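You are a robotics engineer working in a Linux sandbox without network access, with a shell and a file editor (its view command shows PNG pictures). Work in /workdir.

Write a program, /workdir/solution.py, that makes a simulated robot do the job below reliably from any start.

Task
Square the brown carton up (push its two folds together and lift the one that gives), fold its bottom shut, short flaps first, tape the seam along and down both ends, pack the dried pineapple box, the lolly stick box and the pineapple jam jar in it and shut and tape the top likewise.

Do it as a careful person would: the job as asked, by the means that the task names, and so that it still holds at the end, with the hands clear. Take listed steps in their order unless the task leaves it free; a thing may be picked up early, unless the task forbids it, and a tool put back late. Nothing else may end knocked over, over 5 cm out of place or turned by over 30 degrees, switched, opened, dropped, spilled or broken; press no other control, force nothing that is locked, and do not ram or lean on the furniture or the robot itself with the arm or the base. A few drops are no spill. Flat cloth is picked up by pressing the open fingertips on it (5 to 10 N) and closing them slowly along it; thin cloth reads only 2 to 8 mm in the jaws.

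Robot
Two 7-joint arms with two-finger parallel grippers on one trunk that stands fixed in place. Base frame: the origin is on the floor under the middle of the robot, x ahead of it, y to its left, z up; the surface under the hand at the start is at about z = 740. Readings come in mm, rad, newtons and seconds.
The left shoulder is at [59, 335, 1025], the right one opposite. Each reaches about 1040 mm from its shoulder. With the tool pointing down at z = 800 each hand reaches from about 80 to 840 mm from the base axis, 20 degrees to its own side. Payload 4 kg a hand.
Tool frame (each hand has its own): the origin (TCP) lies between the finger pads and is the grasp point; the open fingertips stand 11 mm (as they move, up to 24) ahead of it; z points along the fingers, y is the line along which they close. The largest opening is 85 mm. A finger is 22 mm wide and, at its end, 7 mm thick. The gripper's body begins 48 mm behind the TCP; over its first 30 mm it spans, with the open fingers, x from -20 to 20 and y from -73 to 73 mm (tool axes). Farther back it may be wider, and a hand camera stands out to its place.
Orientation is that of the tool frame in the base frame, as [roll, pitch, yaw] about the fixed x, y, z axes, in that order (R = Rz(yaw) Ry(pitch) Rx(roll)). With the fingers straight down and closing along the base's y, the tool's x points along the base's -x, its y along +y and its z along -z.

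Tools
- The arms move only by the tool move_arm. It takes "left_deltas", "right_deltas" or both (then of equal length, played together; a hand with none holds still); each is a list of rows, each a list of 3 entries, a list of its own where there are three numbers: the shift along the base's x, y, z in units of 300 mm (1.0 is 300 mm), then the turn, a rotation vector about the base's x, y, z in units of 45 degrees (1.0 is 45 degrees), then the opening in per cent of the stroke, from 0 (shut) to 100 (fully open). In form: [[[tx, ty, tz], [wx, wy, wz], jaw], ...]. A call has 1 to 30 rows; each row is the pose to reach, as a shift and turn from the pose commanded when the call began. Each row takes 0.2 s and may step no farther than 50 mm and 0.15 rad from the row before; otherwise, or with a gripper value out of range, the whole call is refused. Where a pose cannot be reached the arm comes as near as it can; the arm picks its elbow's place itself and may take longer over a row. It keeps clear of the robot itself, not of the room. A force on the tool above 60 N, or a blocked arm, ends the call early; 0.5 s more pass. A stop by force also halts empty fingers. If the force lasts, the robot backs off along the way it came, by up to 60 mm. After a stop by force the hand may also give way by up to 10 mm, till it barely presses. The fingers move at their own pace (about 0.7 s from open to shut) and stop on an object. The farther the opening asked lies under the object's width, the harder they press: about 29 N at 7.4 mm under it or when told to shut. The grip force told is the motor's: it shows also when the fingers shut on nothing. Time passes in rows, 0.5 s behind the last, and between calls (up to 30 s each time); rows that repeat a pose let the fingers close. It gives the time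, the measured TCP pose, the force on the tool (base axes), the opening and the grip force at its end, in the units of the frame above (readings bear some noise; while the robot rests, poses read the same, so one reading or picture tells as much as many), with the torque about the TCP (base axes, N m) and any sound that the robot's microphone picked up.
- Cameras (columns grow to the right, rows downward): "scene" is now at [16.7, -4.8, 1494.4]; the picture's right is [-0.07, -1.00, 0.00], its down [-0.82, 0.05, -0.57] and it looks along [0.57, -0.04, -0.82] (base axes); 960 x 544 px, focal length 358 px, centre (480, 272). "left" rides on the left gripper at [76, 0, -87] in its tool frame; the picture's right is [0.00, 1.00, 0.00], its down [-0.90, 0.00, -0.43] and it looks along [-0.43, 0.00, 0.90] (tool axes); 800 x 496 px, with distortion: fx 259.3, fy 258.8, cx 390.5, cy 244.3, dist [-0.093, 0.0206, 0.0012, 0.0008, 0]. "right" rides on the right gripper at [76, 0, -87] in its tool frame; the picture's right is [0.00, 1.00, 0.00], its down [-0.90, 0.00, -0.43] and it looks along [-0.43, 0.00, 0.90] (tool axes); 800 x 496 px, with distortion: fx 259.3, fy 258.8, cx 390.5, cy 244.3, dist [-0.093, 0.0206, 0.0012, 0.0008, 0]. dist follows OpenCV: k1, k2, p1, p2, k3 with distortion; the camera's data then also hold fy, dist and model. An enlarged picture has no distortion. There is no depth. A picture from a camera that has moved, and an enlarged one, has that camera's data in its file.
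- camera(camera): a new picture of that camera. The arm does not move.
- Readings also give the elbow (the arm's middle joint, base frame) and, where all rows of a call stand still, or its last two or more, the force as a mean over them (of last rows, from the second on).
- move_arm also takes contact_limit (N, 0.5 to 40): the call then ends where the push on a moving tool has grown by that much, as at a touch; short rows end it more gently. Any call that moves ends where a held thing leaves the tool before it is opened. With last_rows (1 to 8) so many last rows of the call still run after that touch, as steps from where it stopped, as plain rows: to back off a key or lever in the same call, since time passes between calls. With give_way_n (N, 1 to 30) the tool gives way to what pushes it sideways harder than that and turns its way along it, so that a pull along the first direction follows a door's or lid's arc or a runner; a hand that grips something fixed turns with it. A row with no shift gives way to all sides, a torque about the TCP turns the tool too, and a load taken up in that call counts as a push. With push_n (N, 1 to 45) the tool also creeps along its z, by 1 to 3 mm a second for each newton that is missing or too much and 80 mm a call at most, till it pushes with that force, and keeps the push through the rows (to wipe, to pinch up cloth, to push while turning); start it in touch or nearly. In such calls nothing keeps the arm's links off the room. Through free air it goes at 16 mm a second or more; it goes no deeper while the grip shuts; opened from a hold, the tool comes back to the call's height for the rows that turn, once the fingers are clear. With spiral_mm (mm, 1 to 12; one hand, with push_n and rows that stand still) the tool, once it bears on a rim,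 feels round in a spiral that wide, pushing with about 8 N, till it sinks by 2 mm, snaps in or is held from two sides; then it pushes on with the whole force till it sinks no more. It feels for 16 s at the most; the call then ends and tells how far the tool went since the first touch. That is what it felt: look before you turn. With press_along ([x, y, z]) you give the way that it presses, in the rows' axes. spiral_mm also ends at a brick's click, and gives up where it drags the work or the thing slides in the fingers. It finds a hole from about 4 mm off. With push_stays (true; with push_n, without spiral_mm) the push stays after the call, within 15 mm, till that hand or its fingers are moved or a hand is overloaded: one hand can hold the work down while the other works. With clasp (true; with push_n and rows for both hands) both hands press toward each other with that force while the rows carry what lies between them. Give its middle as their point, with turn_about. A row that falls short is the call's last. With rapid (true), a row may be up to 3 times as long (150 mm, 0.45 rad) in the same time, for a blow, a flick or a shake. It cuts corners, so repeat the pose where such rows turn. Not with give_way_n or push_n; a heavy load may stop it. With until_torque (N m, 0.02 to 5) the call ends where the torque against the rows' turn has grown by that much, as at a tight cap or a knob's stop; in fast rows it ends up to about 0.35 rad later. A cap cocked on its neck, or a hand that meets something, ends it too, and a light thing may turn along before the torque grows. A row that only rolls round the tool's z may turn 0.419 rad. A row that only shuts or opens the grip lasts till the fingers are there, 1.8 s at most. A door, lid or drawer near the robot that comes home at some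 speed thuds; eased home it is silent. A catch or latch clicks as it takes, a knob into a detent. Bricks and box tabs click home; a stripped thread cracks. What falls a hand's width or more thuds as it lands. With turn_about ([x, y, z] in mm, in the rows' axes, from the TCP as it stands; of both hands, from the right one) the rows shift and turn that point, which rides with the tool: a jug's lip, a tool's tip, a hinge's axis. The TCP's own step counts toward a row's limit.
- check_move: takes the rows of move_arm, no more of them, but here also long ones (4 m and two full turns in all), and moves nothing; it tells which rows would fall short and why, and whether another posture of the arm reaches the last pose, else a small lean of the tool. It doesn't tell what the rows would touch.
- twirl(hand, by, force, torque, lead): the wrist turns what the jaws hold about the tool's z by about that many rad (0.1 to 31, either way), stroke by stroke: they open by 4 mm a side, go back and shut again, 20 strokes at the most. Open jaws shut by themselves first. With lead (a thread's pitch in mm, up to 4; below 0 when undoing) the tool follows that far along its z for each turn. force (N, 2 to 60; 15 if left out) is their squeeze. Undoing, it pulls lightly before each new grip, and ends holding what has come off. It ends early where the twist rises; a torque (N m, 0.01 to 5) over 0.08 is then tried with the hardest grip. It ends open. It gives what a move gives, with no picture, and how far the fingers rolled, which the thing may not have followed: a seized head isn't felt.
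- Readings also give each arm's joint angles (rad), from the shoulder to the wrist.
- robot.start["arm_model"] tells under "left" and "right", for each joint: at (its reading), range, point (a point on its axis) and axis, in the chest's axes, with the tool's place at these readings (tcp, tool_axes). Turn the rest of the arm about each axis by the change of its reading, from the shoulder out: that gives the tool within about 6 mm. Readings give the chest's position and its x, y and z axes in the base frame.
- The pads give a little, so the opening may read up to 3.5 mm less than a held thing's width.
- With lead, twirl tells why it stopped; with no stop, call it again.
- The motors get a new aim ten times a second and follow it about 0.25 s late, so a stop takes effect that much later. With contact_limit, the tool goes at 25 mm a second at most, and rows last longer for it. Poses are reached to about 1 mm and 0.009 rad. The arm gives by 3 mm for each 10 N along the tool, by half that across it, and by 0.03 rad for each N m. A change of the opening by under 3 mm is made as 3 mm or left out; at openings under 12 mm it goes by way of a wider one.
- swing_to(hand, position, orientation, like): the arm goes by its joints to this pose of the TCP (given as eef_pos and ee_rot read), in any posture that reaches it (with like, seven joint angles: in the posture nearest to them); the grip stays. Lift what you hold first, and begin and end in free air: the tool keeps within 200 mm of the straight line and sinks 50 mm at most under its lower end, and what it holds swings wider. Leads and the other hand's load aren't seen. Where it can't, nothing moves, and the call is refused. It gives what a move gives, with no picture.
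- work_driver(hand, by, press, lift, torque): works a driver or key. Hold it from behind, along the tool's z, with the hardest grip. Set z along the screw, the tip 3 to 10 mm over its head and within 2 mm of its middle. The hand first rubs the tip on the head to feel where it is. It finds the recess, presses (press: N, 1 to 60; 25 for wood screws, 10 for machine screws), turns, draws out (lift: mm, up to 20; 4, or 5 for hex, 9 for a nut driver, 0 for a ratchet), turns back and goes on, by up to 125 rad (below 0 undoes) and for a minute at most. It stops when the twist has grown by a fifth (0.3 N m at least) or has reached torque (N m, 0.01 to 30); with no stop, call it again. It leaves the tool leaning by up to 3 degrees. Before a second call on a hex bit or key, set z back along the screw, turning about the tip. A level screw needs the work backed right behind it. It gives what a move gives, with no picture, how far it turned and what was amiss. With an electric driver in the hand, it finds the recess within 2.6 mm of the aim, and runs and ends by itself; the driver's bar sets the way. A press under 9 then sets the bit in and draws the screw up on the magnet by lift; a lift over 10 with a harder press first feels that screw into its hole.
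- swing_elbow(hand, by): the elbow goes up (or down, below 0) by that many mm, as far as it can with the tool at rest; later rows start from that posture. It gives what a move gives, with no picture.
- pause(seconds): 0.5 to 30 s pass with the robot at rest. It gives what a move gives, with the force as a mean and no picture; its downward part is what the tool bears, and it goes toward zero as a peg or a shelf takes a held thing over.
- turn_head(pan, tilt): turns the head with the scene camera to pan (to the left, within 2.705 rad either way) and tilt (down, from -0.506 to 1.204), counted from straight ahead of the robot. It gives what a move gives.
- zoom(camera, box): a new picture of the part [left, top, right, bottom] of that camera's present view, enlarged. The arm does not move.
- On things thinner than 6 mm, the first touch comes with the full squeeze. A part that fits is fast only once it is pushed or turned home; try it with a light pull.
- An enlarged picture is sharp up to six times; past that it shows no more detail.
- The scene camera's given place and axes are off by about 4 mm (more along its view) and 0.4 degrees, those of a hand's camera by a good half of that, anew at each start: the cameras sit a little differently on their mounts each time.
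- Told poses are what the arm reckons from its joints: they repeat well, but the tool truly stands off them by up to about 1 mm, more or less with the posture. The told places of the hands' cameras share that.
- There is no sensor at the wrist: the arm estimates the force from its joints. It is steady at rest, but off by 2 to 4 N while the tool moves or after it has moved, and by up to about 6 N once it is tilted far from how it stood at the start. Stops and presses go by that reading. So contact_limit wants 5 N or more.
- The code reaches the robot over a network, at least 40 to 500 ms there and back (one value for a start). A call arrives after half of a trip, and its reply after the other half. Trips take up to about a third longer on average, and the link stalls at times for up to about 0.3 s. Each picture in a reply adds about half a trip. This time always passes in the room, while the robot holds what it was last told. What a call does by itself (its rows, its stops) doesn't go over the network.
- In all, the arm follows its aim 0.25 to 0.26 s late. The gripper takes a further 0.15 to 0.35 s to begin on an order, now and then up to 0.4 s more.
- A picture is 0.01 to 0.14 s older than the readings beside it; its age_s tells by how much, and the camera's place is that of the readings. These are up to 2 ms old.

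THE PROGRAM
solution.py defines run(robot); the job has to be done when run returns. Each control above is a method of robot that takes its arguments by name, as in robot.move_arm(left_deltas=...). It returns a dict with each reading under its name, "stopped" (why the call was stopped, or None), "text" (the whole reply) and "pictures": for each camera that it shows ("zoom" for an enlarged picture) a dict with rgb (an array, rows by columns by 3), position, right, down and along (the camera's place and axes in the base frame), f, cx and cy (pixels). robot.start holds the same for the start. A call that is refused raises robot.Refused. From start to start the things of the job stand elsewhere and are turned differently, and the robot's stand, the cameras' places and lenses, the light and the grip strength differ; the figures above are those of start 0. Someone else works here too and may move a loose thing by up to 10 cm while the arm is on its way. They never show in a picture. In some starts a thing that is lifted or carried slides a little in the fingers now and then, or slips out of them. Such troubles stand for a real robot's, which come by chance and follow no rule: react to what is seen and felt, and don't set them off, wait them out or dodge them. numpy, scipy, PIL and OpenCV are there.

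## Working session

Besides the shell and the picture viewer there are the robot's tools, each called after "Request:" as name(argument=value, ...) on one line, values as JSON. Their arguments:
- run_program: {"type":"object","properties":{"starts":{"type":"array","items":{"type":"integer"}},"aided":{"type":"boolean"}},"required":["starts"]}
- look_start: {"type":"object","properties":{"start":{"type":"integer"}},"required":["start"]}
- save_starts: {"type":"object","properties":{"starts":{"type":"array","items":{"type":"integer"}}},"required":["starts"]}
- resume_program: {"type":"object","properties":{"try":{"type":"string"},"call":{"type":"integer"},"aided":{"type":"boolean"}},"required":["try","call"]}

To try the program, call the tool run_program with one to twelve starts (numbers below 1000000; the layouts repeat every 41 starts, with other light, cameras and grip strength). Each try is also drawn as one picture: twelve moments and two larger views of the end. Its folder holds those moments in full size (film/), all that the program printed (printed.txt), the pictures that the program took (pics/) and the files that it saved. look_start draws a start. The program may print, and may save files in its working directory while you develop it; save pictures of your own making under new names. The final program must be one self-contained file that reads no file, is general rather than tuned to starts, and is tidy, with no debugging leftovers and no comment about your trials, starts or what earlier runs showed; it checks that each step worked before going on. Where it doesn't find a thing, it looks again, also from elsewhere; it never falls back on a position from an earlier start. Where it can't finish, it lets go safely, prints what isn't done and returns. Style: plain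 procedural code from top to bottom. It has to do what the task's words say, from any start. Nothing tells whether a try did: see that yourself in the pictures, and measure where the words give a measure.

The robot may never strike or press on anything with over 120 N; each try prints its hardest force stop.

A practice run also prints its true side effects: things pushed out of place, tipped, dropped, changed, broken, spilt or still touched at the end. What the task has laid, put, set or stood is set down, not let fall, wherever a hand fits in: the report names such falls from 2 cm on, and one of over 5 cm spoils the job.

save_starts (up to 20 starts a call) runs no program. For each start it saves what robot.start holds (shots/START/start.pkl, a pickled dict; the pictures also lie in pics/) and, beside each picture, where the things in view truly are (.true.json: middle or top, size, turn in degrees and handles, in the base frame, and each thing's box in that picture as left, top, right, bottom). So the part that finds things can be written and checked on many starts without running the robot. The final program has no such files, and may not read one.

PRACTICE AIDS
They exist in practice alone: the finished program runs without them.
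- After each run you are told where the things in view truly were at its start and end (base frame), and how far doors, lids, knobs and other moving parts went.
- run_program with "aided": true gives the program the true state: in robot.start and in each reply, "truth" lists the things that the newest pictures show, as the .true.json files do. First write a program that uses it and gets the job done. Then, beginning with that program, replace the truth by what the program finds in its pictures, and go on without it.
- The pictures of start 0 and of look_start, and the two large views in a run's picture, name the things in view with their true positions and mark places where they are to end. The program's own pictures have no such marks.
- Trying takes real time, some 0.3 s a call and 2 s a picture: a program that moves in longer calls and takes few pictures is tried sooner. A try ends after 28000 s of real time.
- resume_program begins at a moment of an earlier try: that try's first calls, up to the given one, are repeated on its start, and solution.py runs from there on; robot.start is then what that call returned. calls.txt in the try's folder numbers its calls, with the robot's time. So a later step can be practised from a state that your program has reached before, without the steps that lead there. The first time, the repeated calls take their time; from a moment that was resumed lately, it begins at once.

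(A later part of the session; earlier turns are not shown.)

View /tmp/m.png

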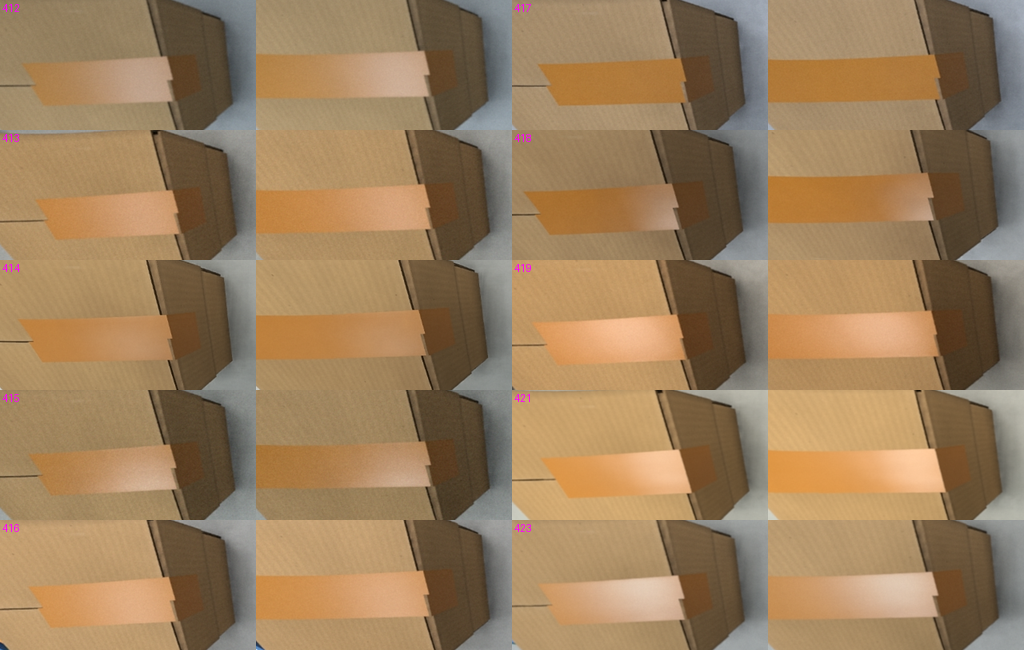

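Request:
run_program(starts=[467,468,469,470,471,472,473,474,475,477,478,479])

```text
start 467: the program ran to its end; ended at 1194 s after 495 calls; force stops 0; side effects: none; picture: runs/073_start467/film.png
truly, at the start (base frame, mm): brown carton middle [460.0, -205.0, 742.0], turned -87.0 degrees; dried pineapple box middle [520.0, 133.0, 764.0], turned -48.0 degrees; brown carton inside top [418.0, -208.0, 823.0], turned -87.0 degrees; lolly stick box middle [458.0, 76.0, 759.0], turned -48.0 degrees; pineapple jam jar middle [580.0, 187.0, 774.0], turned -48.0 degrees; brown carton back wall middle [469.0, -365.0, 751.0], turned to 178.0 degrees (shut 90.0, open 0.0); brown carton back top flap middle [558.0, -360.0, 751.0], turned to 0.0 degrees (shut 90.0, open 0.0); brown carton back bottom flap middle [381.0, -370.0, 751.0], turned to 0.0 degrees (shut 90.0, open 0.0); teal goods tray middle [517.0, 129.0, 745.0], turned -48.0 degrees; red tape gun middle [497.0, -575.0, 769.0], turned 20.0 degrees; brown carton front top flap middle [549.0, -200.0, 742.0], turned to 0.0 degrees (shut 90.0, open 0.0); brown carton left wall middle [459.0, -175.0, 748.0], turned to 2.0 degrees (shut 90.0, open 0.0); brown carton left top flap middle [544.0, -170.0, 748.0], turned to 0.0 degrees (shut 90.0, open 0.0); brown carton front bottom flap middle [372.0, -210.0, 742.0], turned to 0.0 degrees (shut 90.0, open 0.0); brown carton left bottom flap middle [374.0, -180.0, 748.0], turned to 0.0 degrees (shut 90.0, open 0.0); carton leaflet middle [816.0, -245.0, 873.0], turned -92.0 degrees
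truly, at the end (base frame, mm): brown carton middle [511.0, -201.0, 790.0], turned -90.0 degrees; lolly stick box middle [426.0, -240.0, 802.0], turned 89.0 degrees; pineapple jam jar middle [427.0, -136.0, 777.0], turned 121.0 degrees; brown carton right top flap middle [428.0, -275.0, 834.0], turned to 90.0 degrees (shut 90.0, open 0.0); brown carton right wall middle [429.0, -315.0, 790.0], turned to 88.3 degrees (shut 90.0, open 0.0); brown carton back top flap middle [388.0, -206.0, 838.0], turned to 90.3 degrees (shut 90.0, open 0.0); brown carton front top flap middle [470.0, -201.0, 838.0], turned to 90.3 degrees (shut 90.0, open 0.0); red tape gun middle [500.0, -575.0, 769.0], turned 20.0 degrees; brown carton right bottom flap middle [428.0, -275.0, 745.0], turned to 89.7 degrees (shut 90.0, open 0.0); brown carton back wall middle [347.0, -206.0, 790.0], turned to 91.7 degrees (shut 90.0, open 0.0); brown carton left top flap middle [431.0, -132.0, 834.0], turned to 90.0 degrees (shut 90.0, open 0.0); brown carton back bottom flap middle [388.0, -206.0, 742.0], turned to 90.0 degrees (shut 90.0, open 0.0)
truly, parts that move: brown carton back wall turns from 90 (shut) to 0 (open) degrees: 178 at the start, 49.4 to 178 on the way, 91.7 at the end; brown carton back top flap turns from 90 (shut) to 0 (open) degrees: 0 at the start, -1.8 to 90.3 on the way, 90.3 at the end; brown carton back bottom flap turns from 90 (shut) to 0 (open) degrees: 0 at the start, 0 to 90.3 on the way, 90 at the end; brown carton front top flap turns from 90 (shut) to 0 (open) degrees: 0 at the start, -1.3 to 90.4 on the way, 90.3 at the end; brown carton left wall turns from 90 (shut) to 0 (open) degrees: 2 at the start, 2 to 130.6 on the way, 88.3 at the end; brown carton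 left top flap turns from 90 (shut) to 0 (open) degrees: 0 at the start, 0 to 93.9 on the way, 90 at the end; brown carton front bottom flap turns from 90 (shut) to 0 (open) degrees: 0 at the start, 0 to 90.4 on the way, 90 at the end; brown carton left bottom flap turns from 90 (shut) to 0 (open) degrees: 0 at the start, 0 to 94.9 on the way, 89.7 at the end
While trying to tape the bottom to the other end: stopped in row 23 (right hand): the held thing left the tool
The carton is packed and taped.

start 468: the program ran to its end; ended at 1236 s after 446 calls; force stops 0; side effects: none; picture: runs/073_start468/film.png
truly, at the start (base frame, mm): brown carton middle [389.0, -179.0, 742.0], turned -87.0 degrees; dried pineapple box middle [337.0, 103.0, 764.0], turned -7.0 degrees; brown carton inside top [347.0, -181.0, 823.0], turned -87.0 degrees; lolly stick box middle [326.0, 18.0, 759.0], turned -7.0 degrees; pineapple jam jar middle [348.0, 182.0, 774.0], turned -7.0 degrees; brown carton back top flap middle [486.0, -334.0, 751.0], turned to 0.0 degrees (shut 90.0, open 0.0); red tape gun middle [442.0, -532.0, 769.0], turned 8.0 degrees; brown carton back wall middle [397.0, -339.0, 751.0], turned to 178.0 degrees (shut 90.0, open 0.0); carton leaflet middle [759.0, -279.0, 873.0], turned -94.0 degrees; brown carton front top flap middle [478.0, -175.0, 742.0], turned to 0.0 degrees (shut 90.0, open 0.0); brown carton back bottom flap middle [308.0, -343.0, 751.0], turned to 0.0 degrees (shut 90.0, open 0.0); brown carton left top flap middle [473.0, -145.0, 748.0], turned to 0.0 degrees (shut 90.0, open 0.0); brown carton left wall middle [388.0, -149.0, 748.0], turned to 2.0 degrees (shut 90.0, open 0.0); teal goods tray middle [337.0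, 98.0, 745.0], turned -7.0 degrees; brown carton front bottom flap middle [301.0, -183.0, 742.0], turned to 0.0 degrees (shut 90.0, open 0.0); brown carton left bottom flap middle [303.0, -153.0, 748.0], turned to 0.0 degrees (shut 90.0, open 0.0)
truly, at the end (base frame, mm): brown carton middle [511.0, -222.0, 790.0], turned -90.0 degrees; lolly stick box middle [426.0, -264.0, 802.0], turned 90.0 degrees; pineapple jam jar middle [427.0, -151.0, 777.0], turned -166.0 degrees; brown carton right top flap middle [428.0, -295.0, 834.0], turned to 90.0 degrees (shut 90.0, open 0.0); brown carton right wall middle [429.0, -336.0, 790.0], turned to 88.2 degrees (shut 90.0, open 0.0); red tape gun middle [443.0, -528.0, 769.0], turned 9.0 degrees; brown carton back top flap middle [388.0, -227.0, 838.0], turned to 90.3 degrees (shut 90.0, open 0.0); brown carton front top flap middle [470.0, -222.0, 838.0], turned to 90.3 degrees (shut 90.0, open 0.0); brown carton back wall middle [347.0, -226.0, 790.0], turned to 91.8 degrees (shut 90.0, open 0.0); brown carton left top flap middle [430.0, -153.0, 834.0], turned to 90.0 degrees (shut 90.0, open 0.0)
truly, parts that move: brown carton back top flap turns from 90 (shut) to 0 (open) degrees: 0 at the start, -1.2 to 90.3 on the way, 90.3 at the end; brown carton back wall turns from 90 (shut) to 0 (open) degrees: 178 at the start, 50.2 to 178 on the way, 91.8 at the end; brown carton front top flap turns from 90 (shut) to 0 (open) degrees: 0 at the start, -1.2 to 90.4 on the way, 90.3 at the end; brown carton back bottom flap turns from 90 (shut) to 0 (open) degrees: 0 at the start, 0 to 90.3 on the way, 90 at the end; brown carton left top flap turns from 90 (shut) to 0 (open) degrees: 0 at the start, 0 to 93.9 on the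 way, 90 at the end; brown carton left wall turns from 90 (shut) to 0 (open) degrees: 2 at the start, 2 to 129.8 on the way, 88.2 at the end; brown carton front bottom flap turns from 90 (shut) to 0 (open) degrees: 0 at the start, 0 to 90.4 on the way, 90 at the end; brown carton left bottom flap turns from 90 (shut) to 0 (open) degrees: 0 at the start, 0 to 95.1 on the way, 89.7 at the end
The carton is packed and taped.

start 469: the program ran to its end; ended at 1083 s after 462 calls; force stops 0; side effects: none; picture: runs/073_start469/film.png
truly, at the start (base frame, mm): brown carton middle [427.0, -37.0, 742.0], turned -80.0 degrees; dried pineapple box middle [418.0, 262.0, 764.0], turned 159.0 degrees; brown carton inside top [386.0, -44.0, 823.0], turned -80.0 degrees; lolly stick box middle [447.0, 342.0, 759.0], turned 159.0 degrees; pineapple jam jar middle [390.0, 187.0, 774.0], turned 159.0 degrees; teal goods tray middle [419.0, 267.0, 745.0], turned 159.0 degrees; brown carton left wall middle [422.0, -7.0, 748.0], turned to 2.0 degrees (shut 90.0, open 0.0); brown carton back wall middle [455.0, -194.0, 751.0], turned to 178.0 degrees (shut 90.0, open 0.0); brown carton left top flap middle [506.0, 8.0, 748.0], turned to 0.0 degrees (shut 90.0, open 0.0); brown carton front top flap middle [515.0, -21.0, 742.0], turned to 0.0 degrees (shut 90.0, open 0.0); brown carton back top flap middle [542.0, -179.0, 751.0], turned to 0.0 degrees (shut 90.0, open 0.0); brown carton left bottom flap middle [339.0, -22.0, 748.0], turned to 0.0 degrees (shut 90.0, open 0.0); brown carton front bottom flap middle [340.0, -52.0, 742.0], turned to 0.0 degrees (shut 90.0, open 0.0); brown carton back bottom flap middle [367.0, -209.0, 751.0], turned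 to 0.0 degrees (shut 90.0, open 0.0); carton leaflet middle [765.0, -138.0, 873.0], turned -90.0 degrees
truly, at the end (base frame, mm): brown carton middle [348.0, -201.0, 790.0], turned 90.0 degrees; dried pineapple box middle [434.0, -166.0, 767.0], turned 89.0 degrees; lolly stick box middle [434.0, -168.0, 802.0], turned 90.0 degrees; pineapple jam jar middle [455.0, 254.0, 769.0], turned 114.0 degrees; brown carton left top flap middle [429.0, -312.0, 875.0], turned to 0.0 degrees (shut 90.0, open 0.0); brown carton left wall middle [429.0, -312.0, 790.0], turned to 88.6 degrees (shut 90.0, open 0.0); brown carton back top flap middle [512.0, -199.0, 879.0], turned to 0.3 degrees (shut 90.0, open 0.0); brown carton front top flap middle [349.0, -201.0, 879.0], turned to 0.7 degrees (shut 90.0, open 0.0); red tape gun middle [438.0, -599.0, 769.0], turned 0.0 degrees; brown carton left bottom flap middle [429.0, -271.0, 746.0], turned to 89.9 degrees (shut 90.0, open 0.0); teal goods tray middle [420.0, 267.0, 745.0], turned 160.0 degrees; brown carton back wall middle [512.0, -199.0, 790.0], turned to 91.4 degrees (shut 90.0, open 0.0); brown carton right top flap middle [431.0, -88.0, 875.0], turned to -0.0 degrees (shut 90.0, open 0.0); brown carton back bottom flap middle [471.0, -198.0, 742.0], turned to 90.2 degrees (shut 90.0, open 0.0); brown carton front bottom flap middle [389.0, -201.0, 742.0], turned to 90.2 degrees (shut 90.0, open 0.0)
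truly, parts that move: brown carton left wall turns from 90 (shut) to 0 (open) degrees: 2 at the start, 2 to 130.2 on the way, 88.6 at the end; brown carton back wall turns from 90 (shut) to 0 (open) degrees: 178 at the start, 49.8 to 178 on the way, 91.4 at the end; brown carton left top flap turns from 90 (shut) to 0 (open) degrees: 0 at the start, 0 to 0 on the way, 0 at the end; brown carton front top flap turns from 90 (shut) to 0 (open) degrees: 0 at the start, -1.1 to 1.9 on the way, 0.7 at the end; brown carton back top flap turns from 90 (shut) to 0 (open) degrees: 0 at the start, -1 to 2 on the way, 0.3 at the end; brown carton left bottom flap turns from 90 (shut) to 0 (open) degrees: 0 at the start, 0 to 93.2 on the way, 89.9 at the end; brown carton front bottom flap turns from 90 (shut) to 0 (open) degrees: 0 at the start, 0 to 90.4 on the way, 90.2 at the end; brown carton back bottom flap turns from 90 (shut) to 0 (open) degrees: 0 at the start, 0 to 90.3 on the way, 90.2 at the end
While trying to pack the pineapple jam jar: stopped in row 7 (left hand): the held thing left the tool
While trying to pack the pineapple jam jar: the pineapple jam jar is not between the fingers
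While trying to pack the pineapple jam jar: the pineapple jam jar is not between the fingers
While trying to pack the pineapple jam jar: the pineapple jam jar is not between the fingers
While trying to pack the pineapple jam jar: the pineapple jam jar is not between the fingers
While trying to pack the pineapple jam jar: the pineapple jam jar is not between the fingers
While trying to pack the pineapple jam jar: the pineapple jam jar is not between the fingers
While trying to pack the pineapple jam jar: the pineapple jam jar is not between the fingers
Not done: pack the pineapple jam jar; fold the top shut; tape the top to one end; turn the carton end for end; tape the top to the other end; put the gun back

start 470: the program ran to its end; ended at 1610 s after 646 calls; force stops 0; side effects: none; picture: runs/073_start470/film.png
truly, at the start (base frame, mm): brown carton middle [406.0, -38.0, 742.0], turned -105.0 degrees; dried pineapple box middle [376.0, 261.0, 764.0], turned 9.0 degrees; brown carton inside top [366.0, -27.0, 823.0], turned -105.0 degrees; lolly stick box middle [389.0, 177.0, 759.0], turned 9.0 degrees; pineapple jam jar middle [364.0, 340.0, 774.0], turned 9.0 degrees; brown carton left top flap middle [496.0, -31.0, 748.0], turned to 0.0 degrees (shut 90.0, open 0.0); brown carton front top flap middle [492.0, -61.0, 742.0], turned to 0.0 degrees (shut 90.0, open 0.0); brown carton left wall middle [414.0, -9.0, 748.0], turned to 2.0 degrees (shut 90.0, open 0.0); brown carton back top flap middle [450.0, -215.0, 751.0], turned to 0.0 degrees (shut 90.0, open 0.0); brown carton back wall middle [364.0, -192.0, 751.0], turned to 178.0 degrees (shut 90.0, open 0.0); brown carton left bottom flap middle [332.0, 13.0, 748.0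], turned to 0.0 degrees (shut 90.0, open 0.0); brown carton front bottom flap middle [321.0, -15.0, 742.0], turned to 0.0 degrees (shut 90.0, open 0.0); teal goods tray middle [377.0, 256.0, 745.0], turned 9.0 degrees; brown carton back bottom flap middle [279.0, -169.0, 751.0], turned to 0.0 degrees (shut 90.0, open 0.0); carton leaflet middle [760.0, -52.0, 873.0], turned -98.0 degrees; red tape gun middle [441.0, -447.0, 769.0], turned 17.0 degrees
truly, at the end (base frame, mm): brown carton middle [511.0, -202.0, 790.0], turned -90.0 degrees; lolly stick box middle [426.0, -249.0, 802.0], turned 91.0 degrees; pineapple jam jar middle [429.0, -134.0, 777.0], turned -145.0 degrees; brown carton right top flap middle [428.0, -273.0, 834.0], turned to 90.0 degrees (shut 90.0, open 0.0); red tape gun middle [440.0, -442.0, 769.0], turned 17.0 degrees; brown carton right wall middle [428.0, -314.0, 790.0], turned to 89.8 degrees (shut 90.0, open 0.0); brown carton front top flap middle [470.0, -202.0, 838.0], turned to 90.3 degrees (shut 90.0, open 0.0); brown carton back top flap middle [388.0, -202.0, 838.0], turned to 90.3 degrees (shut 90.0, open 0.0); brown carton right bottom flap middle [428.0, -273.0, 745.0], turned to 89.7 degrees (shut 90.0, open 0.0); brown carton back wall middle [347.0, -202.0, 790.0], turned to 90.2 degrees (shut 90.0, open 0.0); teal goods tray middle [377.0, 256.0, 745.0], turned 9.0 degrees; brown carton left top flap middle [429.0, -131.0, 834.0], turned to 90.0 degrees (shut 90.0, open 0.0)
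truly, parts that move: brown carton left top flap turns from 90 (shut) to 0 (open) degrees: 0 at the start, 0 to 93.7 on the way, 90 at the end; brown carton front top flap turns from 90 (shut) to 0 (open) degrees: 0 at the start, -1.6 to 90.5 on the way, 90.3 at the end; brown carton left wall turns from 90 (shut) to 0 (open) degrees: 2 at the start, 2 to 130 on the way, 89.8 at the end; brown carton back top flap turns from 90 (shut) to 0 (open) degrees: 0 at the start, -5.4 to 90.3 on the way, 90.3 at the end; brown carton back wall turns from 90 (shut) to 0 (open) degrees: 178 at the start, 50 to 178 on the way, 90.2 at the end; brown carton left bottom flap turns from 90 (shut) to 0 (open) degrees: 0 at the start, 0 to 94.2 on the way, 89.7 at the end; brown carton front bottom flap turns from 90 (shut) to 0 (open) degrees: 0 at the start, 0 to 90.4 on the way, 90 at the end; brown carton back bottom flap turns from 90 (shut) to 0 (open) degrees: 0 at the start, 0 to 90.3 on the way, 90 at the end
While trying to tape the bottom to one end: stopped in row 12 (right hand): the held thing left the tool
While trying to tape the bottom to one end: stopped in row 4 (right hand): the held thing left the tool
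While trying to pack the pineapple jam jar: stopped in row 26 (left hand): the held thing left the tool
While trying to tape the top to the other end: stopped in row 5 (right hand): the held thing left the tool
While trying to tape the top to the other end: stopped in row 4 (right hand): the held thing left the tool
The carton is packed and taped.

start 471: the program ran to its end; ended at 1193 s after 497 calls; force stops 0; side effects: none; picture: runs/073_start471/film.png
truly, at the start (base frame, mm): brown carton middle [468.0, -145.0, 742.0], turned -95.0 degrees; dried pineapple box middle [503.0, 196.0, 764.0], turned 56.0 degrees; brown carton inside top [426.0, -141.0, 823.0], turned -95.0 degrees; lolly stick box middle [573.0, 148.0, 759.0], turned 56.0 degrees; pineapple jam jar middle [437.0, 241.0, 774.0], turned 56.0 degrees; brown carton back wall middle [453.0, -304.0, 751.0], turned to 178.0 degrees (shut 90.0, open 0.0); brown carton back top flap middle [542.0, -312.0, 751.0], turned to 0.0 degrees (shut 90.0, open 0.0); brown carton back bottom flap middle [365.0, -296.0, 751.0], turned to 0.0 degrees (shut 90.0, open 0.0); teal goods tray middle [507.0, 193.0, 745.0], turned 56.0 degrees; brown carton left wall middle [471.0, -115.0, 748.0], turned to 2.0 degrees (shut 90.0, open 0.0); brown carton front top flap middle [557.0, -153.0, 742.0], turned to 0.0 degrees (shut 90.0, open 0.0); brown carton left top flap middle [556.0, -123.0, 748.0], turned to 0.0 degrees (shut 90.0, open 0.0); brown carton front bottom flap middle [380.0, -136.0, 742.0], turned to 0.0 degrees (shut 90.0, open 0.0); brown carton left bottom flap middle [386.0, -107.0, 748.0], turned to 0.0 degrees (shut 90.0, open 0.0); red tape gun middle [451.0, -510.0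, 769.0], turned 18.0 degrees; carton leaflet middle [819.0, -190.0, 873.0], turned -86.0 degrees
truly, at the end (base frame, mm): brown carton middle [511.0, -199.0, 790.0], turned -90.0 degrees; lolly stick box middle [429.0, -241.0, 802.0], turned -89.0 degrees; pineapple jam jar middle [428.0, -140.0, 777.0], turned -115.0 degrees; brown carton right top flap middle [428.0, -273.0, 834.0], turned to 90.0 degrees (shut 90.0, open 0.0); brown carton right wall middle [429.0, -313.0, 790.0], turned to 87.8 degrees (shut 90.0, open 0.0); red tape gun middle [450.0, -509.0, 769.0], turned 18.0 degrees; brown carton back top flap middle [388.0, -204.0, 838.0], turned to 90.3 degrees (shut 90.0, open 0.0); brown carton front top flap middle [470.0, -198.0, 838.0], turned to 90.3 degrees (shut 90.0, open 0.0); brown carton back wall middle [348.0, -204.0, 790.0], turned to 92.2 degrees (shut 90.0, open 0.0); brown carton left top flap middle [431.0, -130.0, 834.0], turned to 90.0 degrees (shut 90.0, open 0.0); teal goods tray middle [506.0, 193.0, 745.0], turned 56.0 degrees
truly, parts that move: brown carton back wall turns from 90 (shut) to 0 (open) degrees: 178 at the start, 49.3 to 178 on the way, 92.2 at the end; brown carton back top flap turns from 90 (shut) to 0 (open) degrees: 0 at the start, -1.3 to 90.3 on the way, 90.3 at the end; brown carton back bottom flap turns from 90 (shut) to 0 (open) degrees: 0 at the start, 0 to 90.3 on the way, 90 at the end; brown carton left wall turns from 90 (shut) to 0 (open) degrees: 2 at the start, 2 to 130.7 on the way, 87.8 at the end; brown carton front top flap turns from 90 (shut) to 0 (open) degrees: 0 at the start, -1.9 to 90.4 on the way, 90.3 at the end; brown carton left top flap turns from 90 (shut) to 0 (open) degrees: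 0 at the start, 0 to 94.8 on the way, 90 at the end; brown carton front bottom flap turns from 90 (shut) to 0 (open) degrees: 0 at the start, 0 to 90.4 on the way, 90 at the end; brown carton left bottom flap turns from 90 (shut) to 0 (open) degrees: 0 at the start, 0 to 94.3 on the way, 89.7 at the end
While trying to tape the bottom to one end: stopped in row 14 (right hand): the held thing left the tool
The carton is packed and taped.

start 472: the program ran to its end; ended at 1142 s after 444 calls; force stops 0; side effects: none; picture: runs/073_start472/film.png
truly, at the start (base frame, mm): brown carton middle [432.0, -72.0, 742.0], turned -110.0 degrees; dried pineapple box middle [363.0, 200.0, 764.0], turned 104.0 degrees; brown carton inside top [392.0, -57.0, 823.0], turned -110.0 degrees; lolly stick box middle [445.0, 220.0, 759.0], turned 104.0 degrees; pineapple jam jar middle [285.0, 182.0, 774.0], turned 104.0 degrees; brown carton back wall middle [376.0, -222.0, 751.0], turned to 178.0 degrees (shut 90.0, open 0.0); brown carton back top flap middle [459.0, -253.0, 751.0], turned to 0.0 degrees (shut 90.0, open 0.0); teal goods tray middle [368.0, 202.0, 745.0], turned 104.0 degrees; brown carton left wall middle [442.0, -44.0, 748.0], turned to 2.0 degrees (shut 90.0, open 0.0); brown carton front top flap middle [515.0, -103.0, 742.0], turned to 0.0 degrees (shut 90.0, open 0.0); brown carton back bottom flap middle [293.0, -191.0, 751.0], turned to 0.0 degrees (shut 90.0, open 0.0); brown carton left top flap middle [522.0, -73.0, 748.0], turned to 0.0 degrees (shut 90.0, open 0.0); brown carton front bottom flap middle [348.0, -41.0, 742.0], turned to 0.0 degrees (shut 90.0, open 0.0); brown carton left bottom flap middle [362.0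, -14.0, 748.0], turned to 0.0 degrees (shut 90.0, open 0.0); carton leaflet middle [766.0, -72.0, 873.0], turned -104.0 degrees
truly, at the end (base frame, mm): brown carton middle [512.0, -197.0, 790.0], turned -90.0 degrees; lolly stick box middle [431.0, -237.0, 802.0], turned -89.0 degrees; pineapple jam jar middle [430.0, -139.0, 777.0], turned -45.0 degrees; brown carton right top flap middle [428.0, -271.0, 834.0], turned to 90.0 degrees (shut 90.0, open 0.0); brown carton right wall middle [429.0, -312.0, 790.0], turned to 87.6 degrees (shut 90.0, open 0.0); red tape gun middle [388.0, -518.0, 769.0], turned 9.0 degrees; brown carton back top flap middle [389.0, -203.0, 838.0], turned to 90.3 degrees (shut 90.0, open 0.0); brown carton front top flap middle [471.0, -197.0, 838.0], turned to 90.3 degrees (shut 90.0, open 0.0); brown carton back wall middle [348.0, -203.0, 790.0], turned to 92.4 degrees (shut 90.0, open 0.0); brown carton left top flap middle [432.0, -129.0, 834.0], turned to 90.0 degrees (shut 90.0, open 0.0); teal goods tray middle [368.0, 202.0, 745.0], turned 104.0 degrees
truly, parts that move: brown carton back wall turns from 90 (shut) to 0 (open) degrees: 178 at the start, 49.8 to 178 on the way, 92.4 at the end; brown carton back top flap turns from 90 (shut) to 0 (open) degrees: 0 at the start, -1 to 90.3 on the way, 90.3 at the end; brown carton left wall turns from 90 (shut) to 0 (open) degrees: 2 at the start, 2 to 130.2 on the way, 87.6 at the end; brown carton front top flap turns from 90 (shut) to 0 (open) degrees: 0 at the start, -1.3 to 90.4 on the way, 90.3 at the end; brown carton back bottom flap turns from 90 (shut) to 0 (open) degrees: 0 at the start, 0 to 90.3 on the way, 90 at the end; brown carton left top flap turns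 from 90 (shut) to 0 (open) degrees: 0 at the start, 0 to 94.1 on the way, 90 at the end; brown carton front bottom flap turns from 90 (shut) to 0 (open) degrees: 0 at the start, 0 to 90.4 on the way, 90 at the end; brown carton left bottom flap turns from 90 (shut) to 0 (open) degrees: 0 at the start, 0 to 94.7 on the way, 89.7 at the end
The carton is packed and taped.

start 473: the program ran to its end; ended at 1067 s after 443 calls; force stops 0; side effects: none; picture: runs/073_start473/film.png
truly, at the start (base frame, mm): brown carton middle [442.0, -102.0, 742.0], turned -88.0 degrees; dried pineapple box middle [487.0, 207.0, 764.0], turned -105.0 degrees; brown carton inside top [400.0, -103.0, 823.0], turned -88.0 degrees; lolly stick box middle [404.0, 228.0, 759.0], turned -105.0 degrees; pineapple jam jar middle [564.0, 186.0, 774.0], turned -105.0 degrees; brown carton back top flap middle [535.0, -259.0, 751.0], turned to 0.0 degrees (shut 90.0, open 0.0); teal goods tray middle [482.0, 208.0, 745.0], turned -105.0 degrees; brown carton back wall middle [446.0, -262.0, 751.0], turned to 178.0 degrees (shut 90.0, open 0.0); brown carton front top flap middle [530.0, -99.0, 742.0], turned to 0.0 degrees (shut 90.0, open 0.0); brown carton left top flap middle [526.0, -69.0, 748.0], turned to 0.0 degrees (shut 90.0, open 0.0); brown carton left wall middle [441.0, -72.0, 748.0], turned to 2.0 degrees (shut 90.0, open 0.0); brown carton back bottom flap middle [357.0, -264.0, 751.0], turned to 0.0 degrees (shut 90.0, open 0.0); carton leaflet middle [760.0, -277.0, 873.0], turned -77.0 degrees; brown carton front bottom flap middle [353.0, -104.0, 742.0], turned to 0.0 degrees (shut 90.0, open 0.0); brown carton left bottom flap middle [356.0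, -74.0, 748.0], turned to 0.0 degrees (shut 90.0, open 0.0); red tape gun middle [440.0, -468.0, 769.0], turned 25.0 degrees
truly, at the end (base frame, mm): brown carton middle [511.0, -200.0, 790.0], turned -90.0 degrees; lolly stick box middle [428.0, -242.0, 802.0], turned 90.0 degrees; pineapple jam jar middle [427.0, -138.0, 777.0], turned 65.0 degrees; brown carton right top flap middle [428.0, -274.0, 834.0], turned to 90.0 degrees (shut 90.0, open 0.0); red tape gun middle [443.0, -468.0, 769.0], turned 25.0 degrees; brown carton right wall middle [429.0, -315.0, 790.0], turned to 87.7 degrees (shut 90.0, open 0.0); brown carton back top flap middle [388.0, -206.0, 838.0], turned to 90.3 degrees (shut 90.0, open 0.0); brown carton front top flap middle [471.0, -200.0, 838.0], turned to 90.3 degrees (shut 90.0, open 0.0); brown carton back wall middle [348.0, -206.0, 790.0], turned to 92.3 degrees (shut 90.0, open 0.0); brown carton left top flap middle [431.0, -131.0, 834.0], turned to 90.0 degrees (shut 90.0, open 0.0); teal goods tray middle [482.0, 208.0, 745.0], turned -105.0 degrees
truly, parts that move: brown carton back top flap turns from 90 (shut) to 0 (open) degrees: 0 at the start, -0.7 to 90.3 on the way, 90.3 at the end; brown carton back wall turns from 90 (shut) to 0 (open) degrees: 178 at the start, 49.5 to 178 on the way, 92.3 at the end; brown carton front top flap turns from 90 (shut) to 0 (open) degrees: 0 at the start, -1.3 to 90.4 on the way, 90.3 at the end; brown carton left top flap turns from 90 (shut) to 0 (open) degrees: 0 at the start, 0 to 94.6 on the way, 90 at the end; brown carton left wall turns from 90 (shut) to 0 (open) degrees: 2 at the start, 2 to 130.5 on the way, 87.7 at the end; brown carton back bottom flap turns from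 90 (shut) to 0 (open) degrees: 0 at the start, 0 to 90.3 on the way, 90 at the end; brown carton front bottom flap turns from 90 (shut) to 0 (open) degrees: 0 at the start, 0 to 90.4 on the way, 90 at the end; brown carton left bottom flap turns from 90 (shut) to 0 (open) degrees: 0 at the start, 0 to 94.7 on the way, 89.7 at the end
The carton is packed and taped.

start 474: the program ran to its end; ended at 1734 s after 712 calls; force stops 0; side effects: none; picture: runs/073_start474/film.png
truly, at the start (base frame, mm): brown carton middle [542.0, -2.0, 742.0], turned -104.0 degrees; dried pineapple box middle [626.0, 255.0, 764.0], turned -94.0 degrees; brown carton inside top [502.0, 8.0, 823.0], turned -104.0 degrees; lolly stick box middle [541.0, 262.0, 759.0], turned -94.0 degrees; pineapple jam jar middle [706.0, 249.0, 774.0], turned -94.0 degrees; brown carton back wall middle [503.0, -157.0, 751.0], turned to 178.0 degrees (shut 90.0, open 0.0); brown carton back top flap middle [589.0, -179.0, 751.0], turned to 0.0 degrees (shut 90.0, open 0.0); brown carton back bottom flap middle [417.0, -135.0, 751.0], turned to 0.0 degrees (shut 90.0, open 0.0); brown carton left wall middle [550.0, 27.0, 748.0], turned to 2.0 degrees (shut 90.0, open 0.0); brown carton front top flap middle [628.0, -24.0, 742.0], turned to 0.0 degrees (shut 90.0, open 0.0); brown carton left top flap middle [632.0, 6.0, 748.0], turned to 0.0 degrees (shut 90.0, open 0.0); brown carton front bottom flap middle [456.0, 20.0, 742.0], turned to 0.0 degrees (shut 90.0, open 0.0); brown carton left bottom flap middle [468.0, 48.0, 748.0], turned to 0.0 degrees (shut 90.0, open 0.0); red tape gun middle [545.0, -377.0, 769.0], turned -13.0 degrees; carton leaflet middle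 [861.0, -89.0, 873.0], turned -90.0 degrees; teal goods tray middle [621.0, 256.0, 745.0], turned -94.0 degrees
truly, at the end (base frame, mm): brown carton middle [515.0, -125.0, 790.0], turned -86.0 degrees; lolly stick box middle [433.0, -171.0, 802.0], turned 94.0 degrees; pineapple jam jar middle [426.0, -66.0, 777.0], turned 62.0 degrees; brown carton right top flap middle [437.0, -203.0, 834.0], turned to 90.0 degrees (shut 90.0, open 0.0); red tape gun middle [546.0, -375.0, 769.0], turned -13.0 degrees; brown carton right wall middle [440.0, -244.0, 790.0], turned to 88.6 degrees (shut 90.0, open 0.0); brown carton back top flap middle [393.0, -137.0, 838.0], turned to 90.3 degrees (shut 90.0, open 0.0); brown carton front top flap middle [475.0, -128.0, 838.0], turned to 90.3 degrees (shut 90.0, open 0.0); teal goods tray middle [621.0, 256.0, 745.0], turned -94.0 degrees; brown carton back wall middle [352.0, -139.0, 790.0], turned to 91.4 degrees (shut 90.0, open 0.0)
truly, parts that move: brown carton back wall turns from 90 (shut) to 0 (open) degrees: 178 at the start, 49.7 to 178 on the way, 91.4 at the end; brown carton back top flap turns from 90 (shut) to 0 (open) degrees: 0 at the start, -1.1 to 90.3 on the way, 90.3 at the end; brown carton back bottom flap turns from 90 (shut) to 0 (open) degrees: 0 at the start, 0 to 90.3 on the way, 90 at the end; brown carton left wall turns from 90 (shut) to 0 (open) degrees: 2 at the start, 2 to 130.3 on the way, 88.6 at the end; brown carton front top flap turns from 90 (shut) to 0 (open) degrees: 0 at the start, -2.1 to 90.5 on the way, 90.3 at the end; brown carton left top flap turns from 90 (shut) to 0 (open) degrees: 0 at the start, 0 to 94.9 on the way, 90 at the end; brown carton front bottom flap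 turns from 90 (shut) to 0 (open) degrees: 0 at the start, 0 to 90.4 on the way, 90 at the end; brown carton left bottom flap turns from 90 (shut) to 0 (open) degrees: 0 at the start, 0 to 95.5 on the way, 89.7 at the end
While trying to tape the bottom to one end: stopped in row 8 (right hand): the held thing left the tool
While trying to tape the bottom to one end: stopped in row 14 (right hand): the held thing left the tool
While trying to tape the bottom to one end: stopped in row 6 (right hand): the held thing left the tool
While trying to tape the bottom to one end: stopped in row 7 (right hand): the held thing left the tool
While trying to tape the top to the other end: stopped in row 8 (right hand): the held thing left the tool
While trying to tape the top to the other end: stopped in row 4 (right hand): the held thing left the tool
The carton is packed and taped.

start 475: the program ran to its end; ended at 1016 s after 429 calls; force stops 0; side effects: none; picture: runs/073_start475/film.png
truly, at the start (base frame, mm): brown carton middle [514.0, -124.0, 742.0], turned -107.0 degrees; dried pineapple box middle [531.0, 226.0, 764.0], turned -24.0 degrees; brown carton inside top [474.0, -112.0, 823.0], turned -107.0 degrees; lolly stick box middle [497.0, 148.0, 759.0], turned -24.0 degrees; pineapple jam jar middle [563.0, 299.0, 774.0], turned -24.0 degrees; teal goods tray middle [529.0, 222.0, 745.0], turned -24.0 degrees; brown carton back wall middle [468.0, -277.0, 751.0], turned to 178.0 degrees (shut 90.0, open 0.0); brown carton back top flap middle [553.0, -303.0, 751.0], turned to 0.0 degrees (shut 90.0, open 0.0); brown carton back bottom flap middle [383.0, -252.0, 751.0], turned to 0.0 degrees (shut 90.0, open 0.0); brown carton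 left wall middle [523.0, -95.0, 748.0], turned to 2.0 degrees (shut 90.0, open 0.0); brown carton front top flap middle [599.0, -149.0, 742.0], turned to 0.0 degrees (shut 90.0, open 0.0); brown carton front bottom flap middle [429.0, -99.0, 742.0], turned to 0.0 degrees (shut 90.0, open 0.0); brown carton left top flap middle [604.0, -119.0, 748.0], turned to 0.0 degrees (shut 90.0, open 0.0); brown carton left bottom flap middle [441.0, -71.0, 748.0], turned to 0.0 degrees (shut 90.0, open 0.0); red tape gun middle [525.0, -519.0, 769.0], turned -2.0 degrees; carton leaflet middle [863.0, -204.0, 873.0], turned -96.0 degrees
truly, at the end (base frame, mm): brown carton middle [511.0, -199.0, 790.0], turned -90.0 degrees; lolly stick box middle [428.0, -239.0, 802.0], turned 91.0 degrees; pineapple jam jar middle [428.0, -138.0, 777.0], turned 148.0 degrees; brown carton right top flap middle [428.0, -273.0, 834.0], turned to 90.0 degrees (shut 90.0, open 0.0); brown carton right wall middle [429.0, -314.0, 790.0], turned to 87.7 degrees (shut 90.0, open 0.0); red tape gun middle [521.0, -519.0, 769.0], turned -2.0 degrees; brown carton back top flap middle [388.0, -205.0, 838.0], turned to 90.3 degrees (shut 90.0, open 0.0); brown carton front top flap middle [470.0, -199.0, 838.0], turned to 90.3 degrees (shut 90.0, open 0.0); brown carton back wall middle [348.0, -205.0, 790.0], turned to 92.3 degrees (shut 90.0, open 0.0); brown carton left top flap middle [431.0, -131.0, 834.0], turned to 90.0 degrees (shut 90.0, open 0.0); teal goods tray middle [529.0, 222.0, 745.0], turned -24.0 degrees; brown carton back bottom flap middle [388.0, -205.0, 742.0], turned to 90.0 degrees (shut 90.0, open 0.0)
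truly, parts that move: brown carton back wall turns from 90 (shut) to 0 (open) degrees: 178 at the start, 49.8 to 178 on the way, 92.3 at the end; brown carton back top flap turns from 90 (shut) to 0 (open) degrees: 0 at the start, -1.3 to 90.3 on the way, 90.3 at the end; brown carton back bottom flap turns from 90 (shut) to 0 (open) degrees: 0 at the start, 0 to 90.3 on the way, 90 at the end; brown carton left wall turns from 90 (shut) to 0 (open) degrees: 2 at the start, 2 to 130.2 on the way, 87.7 at the end; brown carton front top flap turns from 90 (shut) to 0 (open) degrees: 0 at the start, -1.1 to 90.4 on the way, 90.3 at the end; brown carton front bottom flap turns from 90 (shut) to 0 (open) degrees: 0 at the start, 0 to 90.4 on the way, 90 at the end; brown carton left top flap turns from 90 (shut) to 0 (open) degrees: 0 at the start, 0 to 93.8 on the way, 90 at the end; brown carton left bottom flap turns from 90 (shut) to 0 (open) degrees: 0 at the start, 0 to 94.2 on the way, 89.7 at the end
The carton is packed and taped.

start 477: the program ran to its end; ended at 1140 s after 438 calls; force stops 0; side effects: none; picture: runs/073_start477/film.png
truly, at the start (base frame, mm): brown carton middle [471.0, -138.0, 742.0], turned -127.0 degrees; dried pineapple box middle [418.0, 133.0, 764.0], turned 105.0 degrees; brown carton inside top [437.0, -113.0, 823.0], turned -127.0 degrees; lolly stick box middle [500.0, 155.0, 759.0], turned 105.0 degrees; pineapple jam jar middle [341.0, 111.0, 774.0], turned 105.0 degrees; teal goods tray middle [423.0, 134.0, 745.0], turned 105.0 degrees; brown carton left wall middle [489.0, -113.0, 748.0], turned to 2.0 degrees (shut 90.0, open 0.0); brown carton back wall middle [375.0, -266.0, 751.0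], turned to 178.0 degrees (shut 90.0, open 0.0); brown carton left bottom flap middle [420.0, -63.0, 748.0], turned to 0.0 degrees (shut 90.0, open 0.0); brown carton front bottom flap middle [399.0, -85.0, 742.0], turned to 0.0 degrees (shut 90.0, open 0.0); brown carton back bottom flap middle [304.0, -213.0, 751.0], turned to 0.0 degrees (shut 90.0, open 0.0); brown carton left top flap middle [557.0, -164.0, 748.0], turned to 0.0 degrees (shut 90.0, open 0.0); brown carton front top flap middle [542.0, -191.0, 742.0], turned to 0.0 degrees (shut 90.0, open 0.0); brown carton back top flap middle [447.0, -319.0, 751.0], turned to 0.0 degrees (shut 90.0, open 0.0)
truly, at the end (base frame, mm): brown carton middle [512.0, -200.0, 790.0], turned -90.0 degrees; lolly stick box middle [427.0, -235.0, 802.0], turned -89.0 degrees; pineapple jam jar middle [426.0, -135.0, 777.0], turned -49.0 degrees; brown carton right top flap middle [429.0, -274.0, 834.0], turned to 90.0 degrees (shut 90.0, open 0.0); brown carton right wall middle [430.0, -314.0, 790.0], turned to 87.8 degrees (shut 90.0, open 0.0); brown carton back top flap middle [389.0, -205.0, 838.0], turned to 90.3 degrees (shut 90.0, open 0.0); brown carton front top flap middle [471.0, -200.0, 838.0], turned to 90.3 degrees (shut 90.0, open 0.0); red tape gun middle [487.0, -638.0, 769.0], turned 9.0 degrees; brown carton back wall middle [348.0, -205.0, 790.0], turned to 92.2 degrees (shut 90.0, open 0.0); brown carton left top flap middle [432.0, -131.0, 834.0], turned to 90.0 degrees (shut 90.0, open 0.0)
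truly, parts that move: brown carton left wall turns from 90 (shut) to 0 (open) degrees: 2 at the start, 2 to 130.2 on the way, 87.8 at the end; brown carton back wall turns from 90 (shut) to 0 (open) degrees: 178 at the start, 49.8 to 178 on the way, 92.2 at the end; brown carton left bottom flap turns from 90 (shut) to 0 (open) degrees: 0 at the start, 0 to 94 on the way, 89.7 at the end; brown carton front bottom flap turns from 90 (shut) to 0 (open) degrees: 0 at the start, 0 to 90.4 on the way, 90 at the end; brown carton back bottom flap turns from 90 (shut) to 0 (open) degrees: 0 at the start, 0 to 90.3 on the way, 90 at the end; brown carton left top flap turns from 90 (shut) to 0 (open) degrees: 0 at the start, 0 to 93.3 on the way, 90 at the end; brown carton front top flap turns from 90 (shut) to 0 (open) degrees: 0 at the start, -1.2 to 90.4 on the way, 90.3 at the end; brown carton back top flap turns from 90 (shut) to 0 (open) degrees: 0 at the start, -0.8 to 90.3 on the way, 90.3 at the end
The carton is packed and taped.

start 478: the program ran to its end; ended at 1379 s after 519 calls; force stops 0; side effects: none; picture: runs/073_start478/film.png
truly, at the start (base frame, mm): brown carton middle [450.0, -119.0, 742.0], turned -68.0 degrees; dried pineapple box middle [562.0, 158.0, 764.0], turned 101.0 degrees; brown carton inside top [411.0, -134.0, 823.0], turned -68.0 degrees; lolly stick box middle [645.0, 174.0, 759.0], turned 101.0 degrees; pineapple jam jar middle [483.0, 142.0, 774.0], turned 101.0 degrees; brown carton back wall middle [509.0, -267.0, 751.0], turned to 178.0 degrees (shut 90.0, open 0.0); brown carton back top flap middle [592.0, -235.0, 751.0], turned to 0.0 degrees (shut 90.0, open 0.0); brown carton back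 bottom flap middle [426.0, -300.0, 751.0], turned to 0.0 degrees (shut 90.0, open 0.0); carton leaflet middle [763.0, -259.0, 873.0], turned -88.0 degrees; teal goods tray middle [567.0, 159.0, 745.0], turned 101.0 degrees; red tape gun middle [429.0, -524.0, 769.0], turned 23.0 degrees; brown carton front top flap middle [533.0, -86.0, 742.0], turned to 0.0 degrees (shut 90.0, open 0.0); brown carton front bottom flap middle [368.0, -151.0, 742.0], turned to 0.0 degrees (shut 90.0, open 0.0); brown carton left wall middle [439.0, -91.0, 748.0], turned to 2.0 degrees (shut 90.0, open 0.0); brown carton left top flap middle [518.0, -59.0, 748.0], turned to 0.0 degrees (shut 90.0, open 0.0); brown carton left bottom flap middle [360.0, -122.0, 748.0], turned to 0.0 degrees (shut 90.0, open 0.0)
truly, at the end (base frame, mm): brown carton middle [513.0, -200.0, 790.0], turned -91.0 degrees; lolly stick box middle [430.0, -239.0, 802.0], turned -90.0 degrees; pineapple jam jar middle [432.0, -138.0, 777.0], turned -78.0 degrees; brown carton right top flap middle [428.0, -271.0, 834.0], turned to 90.0 degrees (shut 90.0, open 0.0); red tape gun middle [429.0, -524.0, 769.0], turned 24.0 degrees; brown carton right wall middle [428.0, -312.0, 790.0], turned to 88.2 degrees (shut 90.0, open 0.0); brown carton back top flap middle [390.0, -202.0, 838.0], turned to 90.3 degrees (shut 90.0, open 0.0); brown carton front top flap middle [472.0, -199.0, 838.0], turned to 90.3 degrees (shut 90.0, open 0.0); brown carton right bottom flap middle [428.0, -271.0, 745.0], turned to 89.7 degrees (shut 90.0, open 0.0); brown carton back wall middle [349.0, -201.0, 790.0], turned to 91.8 degrees (shut 90.0, open 0.0); brown carton left top flap middle [434.0, -129.0, 834.0], turned to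 90.0 degrees (shut 90.0, open 0.0)
truly, parts that move: brown carton back wall turns from 90 (shut) to 0 (open) degrees: 178 at the start, 49.9 to 178 on the way, 91.8 at the end; brown carton back top flap turns from 90 (shut) to 0 (open) degrees: 0 at the start, -1.8 to 90.3 on the way, 90.3 at the end; brown carton back bottom flap turns from 90 (shut) to 0 (open) degrees: 0 at the start, 0 to 90.3 on the way, 90 at the end; brown carton front top flap turns from 90 (shut) to 0 (open) degrees: 0 at the start, -1.7 to 90.4 on the way, 90.3 at the end; brown carton front bottom flap turns from 90 (shut) to 0 (open) degrees: 0 at the start, 0 to 90.4 on the way, 90 at the end; brown carton left wall turns from 90 (shut) to 0 (open) degrees: 2 at the start, 2 to 130.1 on the way, 88.2 at the end; brown carton left top flap turns from 90 (shut) to 0 (open) degrees: 0 at the start, 0 to 94.9 on the way, 90 at the end; brown carton left bottom flap turns from 90 (shut) to 0 (open) degrees: 0 at the start, 0 to 95.1 on the way, 89.7 at the end
While trying to tape the top to the other end: stopped in row 6 (right hand): the held thing left the tool
The carton is packed and taped.

start 479: the program ran to its end; ended at 1239 s after 526 calls; force stops 0; side effects: none; picture: runs/073_start479/film.png
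truly, at the start (base frame, mm): brown carton middle [418.0, -148.0, 742.0], turned -81.0 degrees; dried pineapple box middle [521.0, 210.0, 764.0], turned -86.0 degrees; brown carton inside top [376.0, -154.0, 823.0], turned -81.0 degrees; lolly stick box middle [436.0, 205.0, 759.0], turned -86.0 degrees; pineapple jam jar middle [600.0, 216.0, 774.0], turned -86.0 degrees; brown carton back wall middle [442.0, -306.0, 751.0], turned to 178.0 degrees (shut 90.0, open 0.0); brown carton back top flap middle [530.0, -292.0, 751.0], turned to 0.0 degrees (shut 90.0, open 0.0); brown carton back bottom flap middle [355.0, -319.0, 751.0], turned to 0.0 degrees (shut 90.0, open 0.0); brown carton front top flap middle [506.0, -134.0, 742.0], turned to 0.0 degrees (shut 90.0, open 0.0); brown carton left top flap middle [497.0, -105.0, 748.0], turned to 0.0 degrees (shut 90.0, open 0.0); brown carton left wall middle [413.0, -118.0, 748.0], turned to 2.0 degrees (shut 90.0, open 0.0); teal goods tray middle [516.0, 210.0, 745.0], turned -86.0 degrees; brown carton front bottom flap middle [330.0, -161.0, 742.0], turned to 0.0 degrees (shut 90.0, open 0.0); brown carton left bottom flap middle [329.0, -131.0, 748.0], turned to 0.0 degrees (shut 90.0, open 0.0); carton leaflet middle [762.0, -144.0, 873.0], turned -101.0 degrees; red tape gun middle [448.0, -575.0, 769.0], turned 32.0 degrees
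truly, at the end (base frame, mm): brown carton middle [511.0, -200.0, 790.0], turned -90.0 degrees; lolly stick box middle [427.0, -238.0, 802.0], turned 90.0 degrees; pineapple jam jar middle [427.0, -136.0, 777.0], turned 80.0 degrees; brown carton right top flap middle [428.0, -273.0, 834.0], turned to 90.0 degrees (shut 90.0, open 0.0); brown carton right wall middle [429.0, -313.0, 790.0], turned to 88.3 degrees (shut 90.0, open 0.0); red tape gun middle [447.0, -576.0, 769.0], turned 32.0 degrees; brown carton back top flap middle [388.0, -203.0, 838.0], turned to 90.3 degrees (shut 90.0, open 0.0); brown carton front top flap middle [471.0, -199.0, 838.0], turned to 90.3 degrees (shut 90.0, open 0.0); brown carton back wall middle [348.0, -203.0, 790.0], turned to 91.7 degrees (shut 90.0, open 0.0); brown carton left top flap middle [431.0, -130.0, 834.0], turned to 90.0 degrees (shut 90.0, open 0.0); teal goods tray middle [516.0, 210.0, 745.0], turned -86.0 degrees
truly, parts that move: brown carton back wall turns from 90 (shut) to 0 (open) degrees: 178 at the start, 49.3 to 178 on the way, 91.7 at the end; brown carton back top flap turns from 90 (shut) to 0 (open) degrees: 0 at the start, -1.4 to 90.3 on the way, 90.3 at the end; brown carton back bottom flap turns from 90 (shut) to 0 (open) degrees: 0 at the start, 0 to 90.3 on the way, 90 at the end; brown carton front top flap turns from 90 (shut) to 0 (open) degrees: 0 at the start, -1.1 to 90.4 on the way, 90.3 at the end; brown carton left top flap turns from 90 (shut) to 0 (open) degrees: 0 at the start, 0 to 94.8 on the way, 90 at the end; brown carton left wall turns from 90 (shut) to 0 (open) degrees: 2 at the start, 2 to 130.7 on the way, 88.3 at the end; brown carton front bottom flap turns from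 90 (shut) to 0 (open) degrees: 0 at the start, 0 to 90.4 on the way, 90 at the end; brown carton left bottom flap turns from 90 (shut) to 0 (open) degrees: 0 at the start, 0 to 94.6 on the way, 89.7 at the end
While trying to tape the bottom to one end: stopped in row 23 (right hand): the held thing left the tool
The carton is packed and taped.
```

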